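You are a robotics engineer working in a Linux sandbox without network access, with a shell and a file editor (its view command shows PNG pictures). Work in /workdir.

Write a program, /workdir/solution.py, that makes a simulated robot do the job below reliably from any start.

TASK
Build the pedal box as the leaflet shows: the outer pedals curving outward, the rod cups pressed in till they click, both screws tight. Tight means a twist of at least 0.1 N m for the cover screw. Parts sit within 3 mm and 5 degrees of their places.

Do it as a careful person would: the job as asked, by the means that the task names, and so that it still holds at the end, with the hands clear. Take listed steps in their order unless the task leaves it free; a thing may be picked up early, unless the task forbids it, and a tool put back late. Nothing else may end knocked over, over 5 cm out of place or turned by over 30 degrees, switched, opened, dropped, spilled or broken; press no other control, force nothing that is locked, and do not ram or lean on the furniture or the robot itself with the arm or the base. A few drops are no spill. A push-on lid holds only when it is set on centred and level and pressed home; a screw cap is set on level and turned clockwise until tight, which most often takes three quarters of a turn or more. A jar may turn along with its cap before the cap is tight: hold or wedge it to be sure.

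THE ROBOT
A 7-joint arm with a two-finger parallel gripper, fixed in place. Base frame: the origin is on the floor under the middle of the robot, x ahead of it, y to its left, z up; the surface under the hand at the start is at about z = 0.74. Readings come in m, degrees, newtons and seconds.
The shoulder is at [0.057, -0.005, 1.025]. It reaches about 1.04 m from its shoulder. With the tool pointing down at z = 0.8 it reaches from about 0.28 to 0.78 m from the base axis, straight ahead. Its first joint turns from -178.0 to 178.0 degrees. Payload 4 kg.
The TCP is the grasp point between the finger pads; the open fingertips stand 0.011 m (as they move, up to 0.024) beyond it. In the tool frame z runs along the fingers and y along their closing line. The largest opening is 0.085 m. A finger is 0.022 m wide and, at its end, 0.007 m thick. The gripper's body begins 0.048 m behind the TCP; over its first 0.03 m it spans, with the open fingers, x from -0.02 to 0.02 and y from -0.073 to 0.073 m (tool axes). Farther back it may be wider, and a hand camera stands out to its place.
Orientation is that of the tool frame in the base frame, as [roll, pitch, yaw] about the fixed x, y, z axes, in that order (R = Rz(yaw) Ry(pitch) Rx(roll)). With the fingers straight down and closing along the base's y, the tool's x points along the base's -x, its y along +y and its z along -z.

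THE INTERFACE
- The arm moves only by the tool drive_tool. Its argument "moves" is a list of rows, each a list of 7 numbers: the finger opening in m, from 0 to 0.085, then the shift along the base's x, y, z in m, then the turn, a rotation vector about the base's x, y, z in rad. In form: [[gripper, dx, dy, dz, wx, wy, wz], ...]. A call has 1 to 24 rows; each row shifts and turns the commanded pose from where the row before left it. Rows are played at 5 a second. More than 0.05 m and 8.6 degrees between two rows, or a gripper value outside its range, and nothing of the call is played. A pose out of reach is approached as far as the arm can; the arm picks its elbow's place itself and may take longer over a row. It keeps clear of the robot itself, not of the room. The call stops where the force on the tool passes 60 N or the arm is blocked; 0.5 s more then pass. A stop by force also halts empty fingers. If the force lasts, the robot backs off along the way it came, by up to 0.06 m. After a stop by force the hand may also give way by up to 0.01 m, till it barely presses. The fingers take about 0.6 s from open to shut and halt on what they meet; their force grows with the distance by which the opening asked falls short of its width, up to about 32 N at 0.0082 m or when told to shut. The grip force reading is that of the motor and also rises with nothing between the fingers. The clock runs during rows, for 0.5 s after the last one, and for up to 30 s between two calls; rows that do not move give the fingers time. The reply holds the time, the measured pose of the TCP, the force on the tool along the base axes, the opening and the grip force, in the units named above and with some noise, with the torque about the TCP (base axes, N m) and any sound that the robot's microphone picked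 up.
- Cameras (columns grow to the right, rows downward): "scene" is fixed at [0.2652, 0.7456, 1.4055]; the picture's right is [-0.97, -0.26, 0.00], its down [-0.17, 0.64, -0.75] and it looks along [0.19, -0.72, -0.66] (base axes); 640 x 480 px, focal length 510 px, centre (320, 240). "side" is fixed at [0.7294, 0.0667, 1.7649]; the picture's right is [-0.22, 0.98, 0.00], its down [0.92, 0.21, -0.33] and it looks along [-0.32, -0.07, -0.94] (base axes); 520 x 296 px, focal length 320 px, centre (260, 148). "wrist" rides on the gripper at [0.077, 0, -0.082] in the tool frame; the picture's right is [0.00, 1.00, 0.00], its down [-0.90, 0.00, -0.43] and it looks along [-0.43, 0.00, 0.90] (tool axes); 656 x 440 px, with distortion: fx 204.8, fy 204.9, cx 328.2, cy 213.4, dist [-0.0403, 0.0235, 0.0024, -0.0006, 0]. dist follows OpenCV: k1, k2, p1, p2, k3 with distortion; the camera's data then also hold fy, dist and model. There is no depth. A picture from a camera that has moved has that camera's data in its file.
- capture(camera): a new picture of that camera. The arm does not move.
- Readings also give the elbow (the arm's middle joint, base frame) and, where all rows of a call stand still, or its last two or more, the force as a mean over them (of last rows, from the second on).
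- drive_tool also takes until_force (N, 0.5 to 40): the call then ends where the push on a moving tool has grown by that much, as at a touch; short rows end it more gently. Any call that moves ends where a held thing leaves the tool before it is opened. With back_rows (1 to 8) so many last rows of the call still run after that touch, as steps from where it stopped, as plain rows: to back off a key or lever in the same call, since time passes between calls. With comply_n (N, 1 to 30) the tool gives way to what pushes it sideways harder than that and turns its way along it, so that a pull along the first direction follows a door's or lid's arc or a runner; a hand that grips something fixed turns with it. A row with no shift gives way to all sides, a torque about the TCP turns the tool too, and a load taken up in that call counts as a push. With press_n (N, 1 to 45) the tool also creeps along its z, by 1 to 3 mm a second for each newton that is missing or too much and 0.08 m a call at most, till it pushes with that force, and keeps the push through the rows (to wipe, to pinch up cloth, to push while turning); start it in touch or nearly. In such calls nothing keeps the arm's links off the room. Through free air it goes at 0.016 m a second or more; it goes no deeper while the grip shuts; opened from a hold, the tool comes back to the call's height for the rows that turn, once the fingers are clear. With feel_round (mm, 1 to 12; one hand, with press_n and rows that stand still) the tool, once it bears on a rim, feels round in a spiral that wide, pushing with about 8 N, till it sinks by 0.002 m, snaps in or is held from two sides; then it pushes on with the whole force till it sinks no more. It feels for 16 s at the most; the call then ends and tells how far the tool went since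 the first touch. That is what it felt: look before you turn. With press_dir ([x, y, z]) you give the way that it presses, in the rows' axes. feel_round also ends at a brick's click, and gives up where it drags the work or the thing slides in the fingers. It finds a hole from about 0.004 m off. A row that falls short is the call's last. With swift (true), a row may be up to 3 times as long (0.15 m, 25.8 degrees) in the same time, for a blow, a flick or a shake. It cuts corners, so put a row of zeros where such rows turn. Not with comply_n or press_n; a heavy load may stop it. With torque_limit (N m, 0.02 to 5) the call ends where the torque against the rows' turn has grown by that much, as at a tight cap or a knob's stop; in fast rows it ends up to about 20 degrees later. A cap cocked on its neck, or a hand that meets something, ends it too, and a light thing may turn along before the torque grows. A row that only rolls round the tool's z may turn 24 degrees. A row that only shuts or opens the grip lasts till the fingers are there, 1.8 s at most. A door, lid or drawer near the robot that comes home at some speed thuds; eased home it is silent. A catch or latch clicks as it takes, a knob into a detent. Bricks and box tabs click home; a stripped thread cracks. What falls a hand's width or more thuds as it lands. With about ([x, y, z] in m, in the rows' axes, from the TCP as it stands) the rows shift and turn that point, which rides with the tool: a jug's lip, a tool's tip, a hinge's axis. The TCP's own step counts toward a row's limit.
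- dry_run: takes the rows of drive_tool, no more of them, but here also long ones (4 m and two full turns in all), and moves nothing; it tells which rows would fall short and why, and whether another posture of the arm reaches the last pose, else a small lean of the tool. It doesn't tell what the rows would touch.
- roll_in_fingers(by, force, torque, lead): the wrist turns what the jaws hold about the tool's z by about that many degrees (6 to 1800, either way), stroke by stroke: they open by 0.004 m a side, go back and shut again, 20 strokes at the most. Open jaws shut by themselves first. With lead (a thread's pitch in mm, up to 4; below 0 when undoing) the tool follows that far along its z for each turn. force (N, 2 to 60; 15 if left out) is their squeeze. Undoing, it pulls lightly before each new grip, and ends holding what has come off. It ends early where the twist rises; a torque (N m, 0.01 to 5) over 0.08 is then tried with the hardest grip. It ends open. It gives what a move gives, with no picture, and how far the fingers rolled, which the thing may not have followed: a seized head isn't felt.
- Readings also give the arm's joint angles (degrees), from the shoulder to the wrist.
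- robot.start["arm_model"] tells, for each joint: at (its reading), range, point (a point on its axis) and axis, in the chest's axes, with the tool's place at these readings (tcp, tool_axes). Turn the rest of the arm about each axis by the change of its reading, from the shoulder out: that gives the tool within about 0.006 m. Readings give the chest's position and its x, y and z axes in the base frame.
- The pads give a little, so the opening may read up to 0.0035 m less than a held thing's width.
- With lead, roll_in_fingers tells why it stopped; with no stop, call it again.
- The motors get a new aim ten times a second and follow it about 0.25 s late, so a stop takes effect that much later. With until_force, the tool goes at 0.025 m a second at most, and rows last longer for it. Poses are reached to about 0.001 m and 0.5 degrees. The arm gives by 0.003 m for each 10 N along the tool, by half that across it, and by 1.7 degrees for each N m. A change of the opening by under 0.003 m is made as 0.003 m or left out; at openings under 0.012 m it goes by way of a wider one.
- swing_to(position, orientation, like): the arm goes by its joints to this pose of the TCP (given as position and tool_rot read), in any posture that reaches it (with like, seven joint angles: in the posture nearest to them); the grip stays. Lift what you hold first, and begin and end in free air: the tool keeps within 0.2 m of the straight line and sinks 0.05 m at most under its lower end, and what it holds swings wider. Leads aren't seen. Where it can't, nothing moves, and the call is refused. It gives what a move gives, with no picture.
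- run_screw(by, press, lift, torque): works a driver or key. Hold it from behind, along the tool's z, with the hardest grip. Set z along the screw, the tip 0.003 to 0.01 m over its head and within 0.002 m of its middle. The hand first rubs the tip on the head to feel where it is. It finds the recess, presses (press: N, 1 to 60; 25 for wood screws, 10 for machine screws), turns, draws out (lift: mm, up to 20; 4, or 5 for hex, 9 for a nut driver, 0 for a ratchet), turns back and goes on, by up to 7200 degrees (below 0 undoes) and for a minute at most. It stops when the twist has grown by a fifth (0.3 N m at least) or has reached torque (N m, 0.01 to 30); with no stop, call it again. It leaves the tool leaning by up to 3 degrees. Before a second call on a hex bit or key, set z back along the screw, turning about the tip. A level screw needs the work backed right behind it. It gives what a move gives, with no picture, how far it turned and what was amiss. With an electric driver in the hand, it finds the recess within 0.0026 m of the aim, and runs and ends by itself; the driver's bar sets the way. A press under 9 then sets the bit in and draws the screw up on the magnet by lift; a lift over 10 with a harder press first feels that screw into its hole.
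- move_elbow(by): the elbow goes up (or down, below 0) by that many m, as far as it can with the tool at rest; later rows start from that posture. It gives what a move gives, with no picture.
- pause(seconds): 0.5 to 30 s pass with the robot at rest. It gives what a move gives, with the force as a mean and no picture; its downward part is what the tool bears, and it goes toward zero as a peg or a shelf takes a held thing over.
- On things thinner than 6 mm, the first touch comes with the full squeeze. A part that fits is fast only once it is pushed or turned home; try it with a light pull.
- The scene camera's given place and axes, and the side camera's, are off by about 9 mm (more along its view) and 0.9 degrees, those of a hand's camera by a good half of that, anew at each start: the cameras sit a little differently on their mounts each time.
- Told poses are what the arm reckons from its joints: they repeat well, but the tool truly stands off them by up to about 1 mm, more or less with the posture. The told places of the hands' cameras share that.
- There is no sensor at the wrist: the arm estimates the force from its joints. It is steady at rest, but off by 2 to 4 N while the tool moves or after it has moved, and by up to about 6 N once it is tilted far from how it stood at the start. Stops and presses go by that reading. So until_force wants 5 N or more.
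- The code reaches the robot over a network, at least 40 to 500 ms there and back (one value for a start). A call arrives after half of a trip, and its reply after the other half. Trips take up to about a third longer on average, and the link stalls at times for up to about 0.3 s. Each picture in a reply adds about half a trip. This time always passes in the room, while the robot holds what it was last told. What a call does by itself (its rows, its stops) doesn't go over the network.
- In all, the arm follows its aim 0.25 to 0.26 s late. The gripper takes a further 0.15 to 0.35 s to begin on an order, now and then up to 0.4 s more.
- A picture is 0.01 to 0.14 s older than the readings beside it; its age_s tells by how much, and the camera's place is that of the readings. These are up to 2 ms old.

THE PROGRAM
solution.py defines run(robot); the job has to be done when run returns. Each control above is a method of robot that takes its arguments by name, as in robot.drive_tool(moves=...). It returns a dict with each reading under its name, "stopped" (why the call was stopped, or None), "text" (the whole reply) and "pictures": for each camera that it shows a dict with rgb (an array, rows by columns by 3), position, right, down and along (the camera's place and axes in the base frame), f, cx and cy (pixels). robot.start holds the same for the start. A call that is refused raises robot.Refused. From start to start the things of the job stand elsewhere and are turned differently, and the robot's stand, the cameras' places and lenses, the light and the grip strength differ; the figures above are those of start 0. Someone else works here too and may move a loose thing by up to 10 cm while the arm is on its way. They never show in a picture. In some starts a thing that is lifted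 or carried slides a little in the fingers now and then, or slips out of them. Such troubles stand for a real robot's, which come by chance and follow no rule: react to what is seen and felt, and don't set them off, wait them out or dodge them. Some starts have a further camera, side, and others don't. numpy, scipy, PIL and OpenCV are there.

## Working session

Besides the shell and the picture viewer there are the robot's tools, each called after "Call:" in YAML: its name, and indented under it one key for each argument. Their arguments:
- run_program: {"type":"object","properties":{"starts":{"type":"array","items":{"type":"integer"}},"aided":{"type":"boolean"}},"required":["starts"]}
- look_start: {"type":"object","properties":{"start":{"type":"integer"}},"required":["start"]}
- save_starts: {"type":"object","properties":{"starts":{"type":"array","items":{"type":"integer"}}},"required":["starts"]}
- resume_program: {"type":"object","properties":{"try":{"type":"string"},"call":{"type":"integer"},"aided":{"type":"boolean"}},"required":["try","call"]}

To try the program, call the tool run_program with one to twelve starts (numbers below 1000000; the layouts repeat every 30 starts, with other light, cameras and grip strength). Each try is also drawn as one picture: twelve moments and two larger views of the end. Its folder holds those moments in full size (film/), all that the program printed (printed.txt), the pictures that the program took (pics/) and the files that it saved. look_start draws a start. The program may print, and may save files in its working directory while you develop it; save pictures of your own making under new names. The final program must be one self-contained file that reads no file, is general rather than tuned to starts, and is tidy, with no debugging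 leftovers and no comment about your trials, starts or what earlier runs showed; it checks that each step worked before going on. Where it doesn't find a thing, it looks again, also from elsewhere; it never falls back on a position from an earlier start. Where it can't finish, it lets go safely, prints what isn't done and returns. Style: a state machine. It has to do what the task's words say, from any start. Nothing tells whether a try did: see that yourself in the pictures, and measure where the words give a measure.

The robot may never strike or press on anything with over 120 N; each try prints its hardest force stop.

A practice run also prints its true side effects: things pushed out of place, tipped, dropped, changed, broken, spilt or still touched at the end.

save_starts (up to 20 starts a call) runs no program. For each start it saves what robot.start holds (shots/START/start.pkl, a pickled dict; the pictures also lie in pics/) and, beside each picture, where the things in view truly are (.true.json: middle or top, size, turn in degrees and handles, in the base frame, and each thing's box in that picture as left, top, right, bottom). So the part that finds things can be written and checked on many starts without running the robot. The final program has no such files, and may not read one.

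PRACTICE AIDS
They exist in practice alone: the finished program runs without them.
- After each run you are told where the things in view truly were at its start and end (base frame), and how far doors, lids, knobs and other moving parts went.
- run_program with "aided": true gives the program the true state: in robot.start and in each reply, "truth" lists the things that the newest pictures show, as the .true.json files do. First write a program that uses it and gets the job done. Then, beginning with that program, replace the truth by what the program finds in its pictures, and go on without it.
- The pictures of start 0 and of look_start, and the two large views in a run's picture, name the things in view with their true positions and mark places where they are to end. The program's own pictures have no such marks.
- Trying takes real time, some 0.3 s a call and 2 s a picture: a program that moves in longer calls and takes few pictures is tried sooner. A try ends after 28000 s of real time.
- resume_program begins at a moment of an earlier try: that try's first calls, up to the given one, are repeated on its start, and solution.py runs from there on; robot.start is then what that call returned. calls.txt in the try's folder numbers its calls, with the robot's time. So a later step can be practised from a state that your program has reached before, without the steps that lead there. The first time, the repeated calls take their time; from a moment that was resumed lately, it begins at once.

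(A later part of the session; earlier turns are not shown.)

```bash
cd /workdir; ls dev; wc -l dev/m*.py
```

```text
a1.py
a2.py
ba0.py
base.py
c1.py
c2.py
dims.py
e.py
e1.py
e10.py
e11.py
e12.py
e13.py
e14.py
e15.py
e16.py
e2.py
e3.py
e4.py
e5.py
e6.py
e7.py
e8.py
e9.py
ed.py
ex.py
fin.py
final_033.py
held.py
lib.py
m0_base.py
m1_cam.py
m2_shapes.py
m3_fit.py
m4_map.py
m5_world.py
m6_plan.py
m7_arm.py
m8_hand.py
m9_job.py
meas.py
mk.py
mkcal.py
mont.py
old_cal.py
rep.py
sim.py
slips.py
t.py
t2.py
t3.py
t4.py
t5.py
t6.py
t7.py
t8.py
t9.py
tcal.py
tsv.py
v.py
wrap.py
   158 dev/m0_base.py
   123 dev/m1_cam.py
   161 dev/m2_shapes.py
   133 dev/m3_fit.py
   237 dev/m4_map.py
   306 dev/m5_world.py
   295 dev/m6_plan.py
   107 dev/m7_arm.py
   413 dev/m8_hand.py
   195 dev/m9_job.py
    39 dev/meas.py
    21 dev/mk.py
     6 dev/mkcal.py
    18 dev/mont.py
  2212 total
```

```bash
cd /workdir/dev; cat m0.py m1.py m2.py
```

```text
cat: m0.py: No such file or directory
cat: m1.py: No such file or directory
cat: m2.py: No such file or directory
```

```bash
cd /workdir/dev; cat m0_base.py m1_cam.py m2_shapes.py
```

```text
import contextlib
import copy
import itertools
import math
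from dataclasses import dataclass
from functools import cached_property, lru_cache

import cv2
import numpy as np
from scipy import ndimage, optimize
from scipy.spatial import ConvexHull
from scipy.spatial.transform import Rotation

TABLE = 0.74
BENCH = ((0.24, 0.94), (-0.44, 0.68))
X, Y, Z = np.eye(3)


class Trouble(Exception):
    """A step did not come out as it should."""


# ---------------------------------------------------------------- geometry

def unit(v):
    v = np.asarray(v, float)
    return v / np.linalg.norm(v, axis=-1, keepdims=True)


def rot(axis, degrees):
    return Rotation.from_rotvec(unit(axis) * math.radians(degrees)).as_matrix()


def pose(p=(0, 0, 0), R=np.eye(3)):
    T = np.eye(4)
    T[:3, :3], T[:3, 3] = R, p
    return T


def flat_pose(x, y, yaw, z=TABLE):
    return pose((x, y, z), rot(Z, yaw))


def inv(T):
    return pose(-T[:3, :3].T @ T[:3, 3], T[:3, :3].T)


def apply(T, points):
    return np.asarray(points, float) @ T[:3, :3].T + T[:3, 3]


def shifted(T, by):
    return pose(T[:3, 3] + by, T[:3, :3])


def twist_pose(v):
    """Pose from a shift (first three numbers) and a rotation vector."""
    return pose(v[:3], Rotation.from_rotvec(v[3:]).as_matrix())


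def turn_between(A, B):
    """Rotation vector, in base axes, that turns the axes of A into those of B."""
    return Rotation.from_matrix(B[:3, :3] @ A[:3, :3].T).as_rotvec()


def heading(v):
    return math.degrees(math.atan2(v[1], v[0]))


def level(degrees):
    return np.array([math.cos(math.radians(degrees)), math.sin(math.radians(degrees)), 0.0])


def axis_pose(p, yaw, pitch):
    """Pose whose z points along `yaw`, raised by `pitch` from level, and whose y is level."""
    return pose(p, rot(Z, yaw) @ rot(Y, 90 - pitch))


def hand_axes(yaw, lean=0.0):
    """Tool axes that point down, with the camera behind the hand as seen along `yaw`.
    A positive lean swings the fingertips ahead, which lowers the camera."""
    return rot(Z, yaw) @ rot(Y, -lean) @ np.diag([-1.0, 1.0, -1.0])


# ---------------------------------------------------------------- arm kinematics

class Kinematics:
    """The arm as shoulder, elbow and wrist; good enough to choose among postures."""

    def __init__(self, start):
        model = start["arm_model"]
        points = np.array(model["point"] + [model["tcp"]]) + start["chest position"]
        self.limits = np.array(model["range"], float)
        self.shoulder = np.array([points[0, 0], points[0, 1], points[1, 2]])
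        self.upper = np.linalg.norm(points[3] - points[1])
        self.fore = np.linalg.norm(points[5] - points[3])
        self.hand = np.linalg.norm(points[7] - points[5])

    @staticmethod
    def _turns(axis, angles):
        c, s = np.cos(angles), np.sin(angles)
        i, j = (0, 1) if axis == "z" else (2, 0)
        R = np.tile(np.eye(3), (len(angles), 1, 1))
        R[:, i, i], R[:, i, j], R[:, j, i], R[:, j, j] = c, -s, s, c
        return R

    def forward(self, q):
        """Elbows, wrists, TCPs and tool axes for rows of joint angles."""
        q = np.radians(np.atleast_2d(q))
        R = self._turns("z", q[:, 0]) @ self._turns("y", q[:, 1])
        elbow = self.shoulder + self.upper * R[:, :, 2]
        R = R @ self._turns("z", -q[:, 2]) @ self._turns("y", q[:, 3])
        wrist = elbow + self.fore * R[:, :, 2]
        R = R @ self._turns("z", -q[:, 4]) @ self._turns("y", q[:, 5]) @ self._turns("z", -q[:, 6])
        return elbow, wrist, wrist + self.hand * R[:, :, 2], R * [-1, -1, 1]

    def postures(self, T, swivel=np.radians(np.arange(-70, 71, 10))):
        """Joint angles that reach T, a row for each swivel of the elbow away from straight up. The wrist always bends
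        the same way, so that no move between two postures has to stretch it."""
        wrist = T[:3, 3] - self.hand * T[:3, 2]
        span = np.linalg.norm(wrist - self.shoulder)
        a, b = self.upper, self.fore
        if not abs(a - b) < span < a + b:
            return None
        along = (wrist - self.shoulder) / span
        up = unit(Z - along * along[2])
        side = np.cross(along, up)
        cos = (a * a + span * span - b * b) / (2 * a * span)
        u = cos * along + math.sqrt(1 - cos * cos) * (np.outer(np.cos(swivel), up) + np.outer(np.sin(swivel), side))
        q = np.zeros((len(swivel), 7))
        q[:, 0], q[:, 1] = np.arctan2(u[:, 1], u[:, 0]), np.arccos(u[:, 2])
        R = self._turns("z", q[:, 0]) @ self._turns("y", q[:, 1])
        f = np.einsum("nji,nj->ni", R, (along * span - a * u) / b)
        q[:, 2], q[:, 3] = -np.arctan2(f[:, 1], f[:, 0]), np.arccos(f[:, 2].clip(-1, 1))
        R = R @ self._turns("z", -q[:, 2]) @ self._turns("y", q[:, 3])
        M = R.transpose(0, 2, 1) @ (T[:3, :3] * [-1, -1, 1])
        q[:, 4] = -np.arctan2(M[:, 1, 2], M[:, 0, 2])
        q[:, 5] = np.arccos(M[:, 2, 2].clip(-1, 1))
        q[:, 6] = -np.arctan2(M[:, 2, 1], -M[:, 2, 0])
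        return np.degrees(q)

    def spare(self, q):
        """How many degrees postures are away from the joints' ends and from a straight elbow or wrist."""
        ends = np.minimum(q - self.limits[:, 0], self.limits[:, 1] - q).min(axis=-1)
        return np.min([ends, q[..., 3] - 12, q[..., 5] - 8], axis=0)

    def best(self, near, *poses, pull=1 / 400):
        """The least strained posture that serves all the poses, not too far from the angles `near`:
        (cost, angles at the first pose), or None."""
        rows = [self.postures(T) for T in poses]
        if any(q is None for q in rows):
            return None
        q = np.array(rows)
        spare = self.spare(q).min(axis=0) * (np.abs(q - q[0]).max(axis=(0, 2)) < 100)
        swivel = np.linspace(-1, 1, q.shape[1])
        cost = 1.5 * swivel ** 2 + 2 * (np.maximum(0, 25 - spare) / 20) ** 2 + np.abs(q[0] - near).max(axis=1) * pull
        k = np.argmin(np.where(spare > 4, cost, np.inf))
        return (float(cost[k]), q[0, k]) if spare[k] > 4 else None

# ---------------------------------------------------------------- pictures

class Camera:
    """What is known of the hand's camera: the error of its told place, and the table's hue as it sees it."""

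    def __init__(self):
        self.correction = np.eye(4)
        self.hue, self.tuned = None, False


class View:
    """A picture of the hand's camera, with where the tool stood and how wide the fingers were."""

    def __init__(self, camera, data, tool, opening):
        self.camera, self.tool, self.opening = camera, tool, opening
        self.rgb = np.asarray(data["rgb"], np.uint8)
        self.size = self.rgb.shape[:2]
        self.focal = np.array([data["f"], data.get("fy", data["f"])], float)
        self.centre = np.array([data["cx"], data["cy"]], float) - 0.5
        self.dist = np.array(data.get("dist", np.zeros(5)), float)
        axes = Rotation.from_matrix(np.array([data["right"], data["down"], data["along"]]).T).as_matrix()
        self.told = pose(data["position"], axes)

    @property
    def T(self):
        return self.told @ self.camera.correction

    @property
    def eye(self):
        return self.T[:3, 3]

    def project(self, points):
        local = apply(inv(self.T), points)
        depth = np.maximum(local[..., 2], 1e-4)
        x, y = local[..., 0] / depth, local[..., 1] / depth
        k1, k2, p1, p2, k3 = self.dist
        xx, yy = np.minimum(x * x, 3.0), np.minimum(y * y, 3.0)
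        xy, r2 = np.clip(x * y, -3.0, 3.0), np.minimum(xx + yy, 4.0)
        radial = 1 + r2 * (k1 + r2 * (k2 + r2 * k3))
        u = x * radial + 2 * p1 * xy + p2 * (r2 + 2 * xx)
        v = y * radial + p1 * (r2 + 2 * yy) + 2 * p2 * xy
        return np.stack([u, v], axis=-1) * self.focal + self.centre

    def outline(self, shape, T):
        """Mask of the pixels that a shape covers."""
        mask = np.zeros(self.size, np.uint8)
        for solid in shape.solids:
            corners = apply(T, solid.corners)
            if apply(inv(self.T), corners)[:, 2].min() > 0.004:
                pixels = np.clip(self.project(corners), -2000, 2000)
                cv2.fillConvexPoly(mask, cv2.convexHull((pixels * 16).round().astype(np.int32)), 1, shift=4)
        return mask

    @cached_property
    def open(self):
        """1 where neither the hand nor the picture's rim is in the way."""
        hand = self.outline(hand_shape(round(self.opening * 1000)), self.tool)
        hand[0] = hand[-self.size[0] // 7:] = hand[:, [0, -1]] = 1
        return 1 - cv2.dilate(hand, disc(4))

    def without(self, shape, T):
        """This view with the pixels of a shape left out."""
        view = copy.copy(self)
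        view.open = self.open * (1 - cv2.dilate(self.outline(shape, T), disc(3)))
        return view

    def bench_colours(self):
        """Colours of the pixels that look toward the bench."""
        pixels = self.project(bench_grid(0.006, TABLE)).reshape(-1, 2)
        colours = sample(self.rgb, pixels)[sample(self.open, pixels) > 0].astype(float)
        return colours[(colours.min(axis=1) > 55) & (colours.max(axis=1) < 250)]

    @cached_property
    def table_colour(self):
        colours = self.bench_colours() / self.camera.hue
        levels = colours[np.ptp(colours, axis=1) < 0.06 * colours[:, 1], 1]
        return self.camera.hue * (densest(np.log(levels)[:, None], 0.12)[0] if len(levels) > 20 else 140)

    @cached_property
    def tones(self):
        """The picture in multiples of the table's colour."""
        return self.rgb / self.table_colour.astype(np.float32)

    @cached_property
    def hues(self):
        """A mask of 0 or 255 for each family of colours."""
        r, g, b = cv2.GaussianBlur(self.tones, (0, 0), 0.6).transpose(2, 0, 1) + 0.01
        plain = np.maximum(np.abs(r - g), np.abs(b - g))
        speck = np.abs(g * 100 / (cv2.medianBlur(np.minimum(g * 100, 255).astype(np.uint8), 25) + 0.5) - 1) > 0.13
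        masks = {"table": (plain < 0.075 * g) & (g > 0.58) & (g < 1.25), "black": (g < 0.55) & (plain < 0.12),
                 "red": r > 1.8 * g, "warm": (r > 1.45 * b) & (r > g) & (r < 1.8 * g) & (r > 0.5),
                 "green": (g > 1.2 * r) & (g > b), "pale": (r > 1.065 * b) & (g > 0.5) | (g > 1.5),
                 "lit": (g < 1.25) | (r > 1.45 * b)}
        masks["steel"] = masks["pale"] | speck & (r > 1.02 * b)
        masks["glint"] = cv2.morphologyEx(g, cv2.MORPH_TOPHAT, np.ones((45, 45))) > 0.17
        return {hue: mask * self.open * np.uint8(255) for hue, mask in masks.items()}


def disc(radius):
    return cv2.getStructuringElement(cv2.MORPH_ELLIPSE, (2 * radius + 1,) * 2)


def sample(image, pixels):
    """Values of an image at fractional pixels; zero outside."""
    flat = np.clip(pixels, -9, 9999).reshape(-1, 2).astype(np.float32)
    if not len(flat):
        return np.zeros(pixels.shape[:-1] + image.shape[2:], image.dtype)
    values = cv2.remap(image, np.resize(flat, (-(-len(flat) // 256), 256, 2)), None, cv2.INTER_LINEAR)
    return values.reshape((-1,) + image.shape[2:])[:len(flat)].reshape(pixels.shape[:-1] + image.shape[2:])


def bench_grid(cell, z):
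    """Points over the part of the bench that the arm works on; rows follow x, columns y."""
    xs, ys = (np.arange(low, high, cell) for low, high in BENCH)
    return np.stack(np.meshgrid(xs, ys, [z], indexing="ij"), axis=-1)[:, :, 0]


def densest(logs, width):
    """The most frequent value among rows of logarithms."""
    tries = logs[::max(1, len(logs) // 200)]
    middle = max(tries, key=lambda row: (np.abs(logs - row).max(axis=1) < width).sum())
    return np.exp(logs[np.abs(logs - middle).max(axis=1) < width].mean(axis=0))


# ---------------------------------------------------------------- shapes of the parts and of the hand

# Colours as multiples of the table's colour.
TONES = {"table": (0.85, 0.85, 0.85), "black": (0.35, 0.32, 0.3), "red": (0.8, 0.2, 0.2), "gold": (1.2, 0.92, 0.35),
         "wood": (1.0, 0.82, 0.55), "brown": (0.6, 0.42, 0.3), "green": (0.38, 0.72, 0.55),
         "lime": (0.6, 0.95, 0.5), "grey": (0.52, 0.48, 0.44), "steel": (0.91, 0.86, 0.78)}
COLOURS = list(TONES)


class Solid:
    """A convex body of one colour, given by its corners in millimetres."""

    def __init__(self, corners, colour):
        corners = np.asarray(corners, float).reshape(-1, 3) / 1000
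        hull = ConvexHull(corners)
        self.colour = COLOURS.index(colour)
        self.corners = corners[hull.vertices]
        self.planes = np.unique(hull.equations.round(6), axis=0)
        self.middle = self.corners.mean(axis=0)
        self.radius = np.linalg.norm(self.corners - self.middle, axis=1).max()
        self.triangles = corners[hull.simplices]
        normals = hull.equations[:, :3]
        self.edges = [(*corners[np.intersect1d(hull.simplices[i], hull.simplices[j])], normals[i], normals[j])
                      for i, row in enumerate(hull.neighbors) for j in row
                      if j > i and normals[i] @ normals[j] < 0.9999]


class Shape:
    """A rigid body made of solids."""

    def __init__(self, *solids):
        self.solids = solids
        self.corners = np.concatenate([solid.corners for solid in solids])
        self.middle = (self.corners.min(axis=0) + self.corners.max(axis=0)) / 2
        self.radius = np.linalg.norm(self.corners - self.middle, axis=1).max()

    @cached_property
    def edge_points(self):
        """Points along the edges: their places, directions, the normals of both faces, and their lengths."""
        rows = []
        for a, b, first, second in (edge for solid in self.solids for edge in solid.edges):
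            length = np.linalg.norm(b - a)
            count = math.ceil(length / min(0.003, self.radius / 12))
            rows += [(*(a + (b - a) * (k + 0.5) / count), *unit(b - a), *first, *second, length / count)
                     for k in range(count)]
        return np.split(np.array(rows), [3, 6, 9, 12], axis=1)

    def cloud(self, spacing):
        """Points spread over the surface; `spacing` gives their distance for a place."""
        points = [self.corners]
        for a, b, c in (triangle for solid in self.solids for triangle in solid.triangles):
            step = min(map(spacing, (a, b, c)))
            n = math.ceil(max(np.linalg.norm([b - a, c - a, c - b], axis=1)) / step)
            u, v = np.array([(i, j) for i in range(n + 1) for j in range(n + 1 - i)]).T / n
            spread = a + np.outer(u, b - a) + np.outer(v, c - a)
            points.append(spread[np.unique(np.floor(spread / step), axis=0, return_index=True)[1]])
        return np.concatenate(points)

    def cast(self, T, eye, rays, depth, colour):
        """Note in `depth` and `colour` where the unit rays from `eye` meet this shape sooner."""
        eye, rays = apply(inv(T), eye), rays @ T[:3, :3]
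        for solid in self.solids:
            offset = solid.middle - eye
            near = np.flatnonzero((rays @ offset) ** 2 >= offset @ offset - solid.radius ** 2)
            slope = solid.planes[:, :3] @ rays[near].T + 1e-12
            t = -(solid.planes @ [*eye, 1])[:, None] / slope
            enter = np.where(slope < 0, t, 0).max(axis=0)
            met = (enter < np.where(slope > 0, t, np.inf).min(axis=0)) & (enter < depth[near])
            depth[near[met]], colour[near[met]] = enter[met], solid.colour


def block(xs, ys, zs, colour):
    return Solid([(x, y, z) for x in xs for y in ys for z in zs], colour)


def lathe(profile, colour, x=0.0, y=0.0):
    """A round body about z, from pairs of height and radius."""
    return Solid([(x + r * math.cos(a), y + r * math.sin(a), z)
                  for z, r in profile for a in np.arange(20) * math.pi / 10], colour)


LANES = (-70, 0, 70)


def box_shape():
    """Origin under the middle of the body; +y points to the green shelf."""
    top = 54.8
    solids = [block((-129.8, 129.8), (-51.7, 51.7), (1, 14.4), "black"), block((-102, 102), (-38.6, 38.6), (14, 14.5), "wood"),
              block((-90, 90), (51.7, 92), (1, 21), "black"), block((-87, 87), (60.8, 91.6), (21, 23.8), "green")]
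    for s in (-1, 1):
        solids += [block((s * 102.8, s * 129.8), (-51.7, 51.7), (14, top), "black"),
                   block((s * 102.6, s * 102.8), (-38.8, 38.8), (14, top), "wood"),
                   lathe(((top, 4), (63, 4), (65, 2.8)), "wood", s * 116, s * 33)]
        for xs in ((-102.8, -82.6), (-57.4, -12.6), (12.6, 57.4), (82.6, 102.8)):
            solids += [block(xs, (s * 39, s * 51.7), (14, top), "black"), block(xs, (s * 38.8, s * 39), (14, top), "wood")]
        for x in LANES:
            solids += [block((x + s * 10, x + s * 12.6), (t * 38.8, t * 51.7), (20, 53), "red") for t in (-1, 1)]
            solids += [block((x + s * 10.6, x + s * 23.9), ys, (14.5, z), "brown")
                       for ys, z in (((4.2, 11.5), 48), ((11.5, 23.5), 32), ((23.5, 30.5), 48))]
    return Shape(*solids)


def pedal_shape(bend):
    """Origin under the pin; +y points to the rear, and the foot curves toward `bend` times +x."""
    def section(y, half, shift):
        return [(bend * shift + s * (half - inset), y, z) for s in (-1, 1) for inset, z in ((2, 0.5), (0, 3.5), (0, 10), (3, 14))]

    foot = [(-83, 9.4, 0), (-100, 10.7, 1), (-120, 14.9, 4.1), (-140, 18.9, 8.4), (-152, 19.3, 11.5), (-160, 15, 13.5), (-166, 7, 15)]
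    pin = lathe(((-21, 3), (21, 3)), "steel").corners * 1000
    return Shape(block((-9.1, 9.1), (-83, 42.7), (0.5, 13.2), "gold"), block((-13.3, 13.3), (42.7, 73.2), (0.5, 13.5), "gold"),
                 Solid(pin[:, [2, 1, 0]] + (0, 0, 7), "steel"),
                 *(Solid(section(*a) + section(*b), "gold") for a, b in zip(foot, foot[1:])))


def cover_shape():
    return Shape(block((-134, 134), (-55, 55), (0.3, 14.9), "black"), block((-36, 36), (-25, 25), (14.9, 21), "black"),
                 block((-21.6, 21.6), (-13.8, 13.8), (21, 55.3), "wood"))


def cup_shape():
    """Origin at the shoulder; the stem points to -z."""
    return Shape(lathe(((0, 8), (1, 9), (14.5, 9), (15.5, 8)), "black"), lathe(((-8.5, 3.4), (-7.5, 4.2), (0, 4.2)), "black"))


def screw_shape():
    """Origin under the head; the shank points to -z."""
    return Shape(lathe(((0, 5.25), (2.5, 5.25), (4.5, 3.5)), "steel"), lathe(((-20, 1.8), (-19, 2.5), (0, 2.5)), "steel"))


def driver_shape():
    """Origin at the tip; +z points to the handle's end."""
    return Shape(lathe(((0, 0.8), (4, 2.6), (13, 2.6)), "black"), lathe(((13, 2.6), (101, 2.6)), "steel"),
                 lathe(((100.5, 7), (103, 11.3), (110, 13), (126, 12.3)), "lime"),
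                 lathe(((126, 12.3), (140, 15), (155, 16), (188, 16)), "grey"),
                 lathe(((188, 16), (195, 15), (201, 11), (204, 4)), "lime"))


def fingertip(opening):
    """How far the fingertips stand beyond the TCP."""
    return math.sqrt(0.0575 ** 2 - (opening / 2 - 0.0057) ** 2) - 0.033


@lru_cache(maxsize=None)
def hand_shape(opening_mm):
    face, tip = opening_mm / 2, 1000 * fingertip(opening_mm / 1000)
    elbow = 65 + (opening_mm - 30) * 0.18

    def plate(half, side, outline):
        return Solid([(x, side * y, z) for x in (-half, half) for y, z in outline], "black")

    solids = [block((-20, 20), (-42, 42), (-105, -51), "black"), lathe(((-150, 38), (-100, 38)), "black"),
              lathe(((-310, 47), (-150, 47)), "black"), block((-55, -31), (-16, 16), (-122, -86), "black"),
              block((65, 100), (-14, 14), (-118, -86), "black"), block((37, 84), (-45, 45), (-172, -148), "black")]
    for side in (-1, 1):
        solids += [plate(11, side, ((face, tip), (face + 7.5, tip), (face + 13.5, tip - 7), (face + 13.5, tip - 38), (face, tip - 38))),
                   plate(14, side, ((face + 2, tip - 38), (face + 13.5, tip - 36), (face + 32, tip - 47), (elbow, -75),
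                                    (elbow - 10, -85), (30, -80))),
                   plate(19.5, side, ((face + 1, tip - 46), (face + 13, tip - 46), (22, -64), (6, -60)))]
    return Shape(*solids)
```

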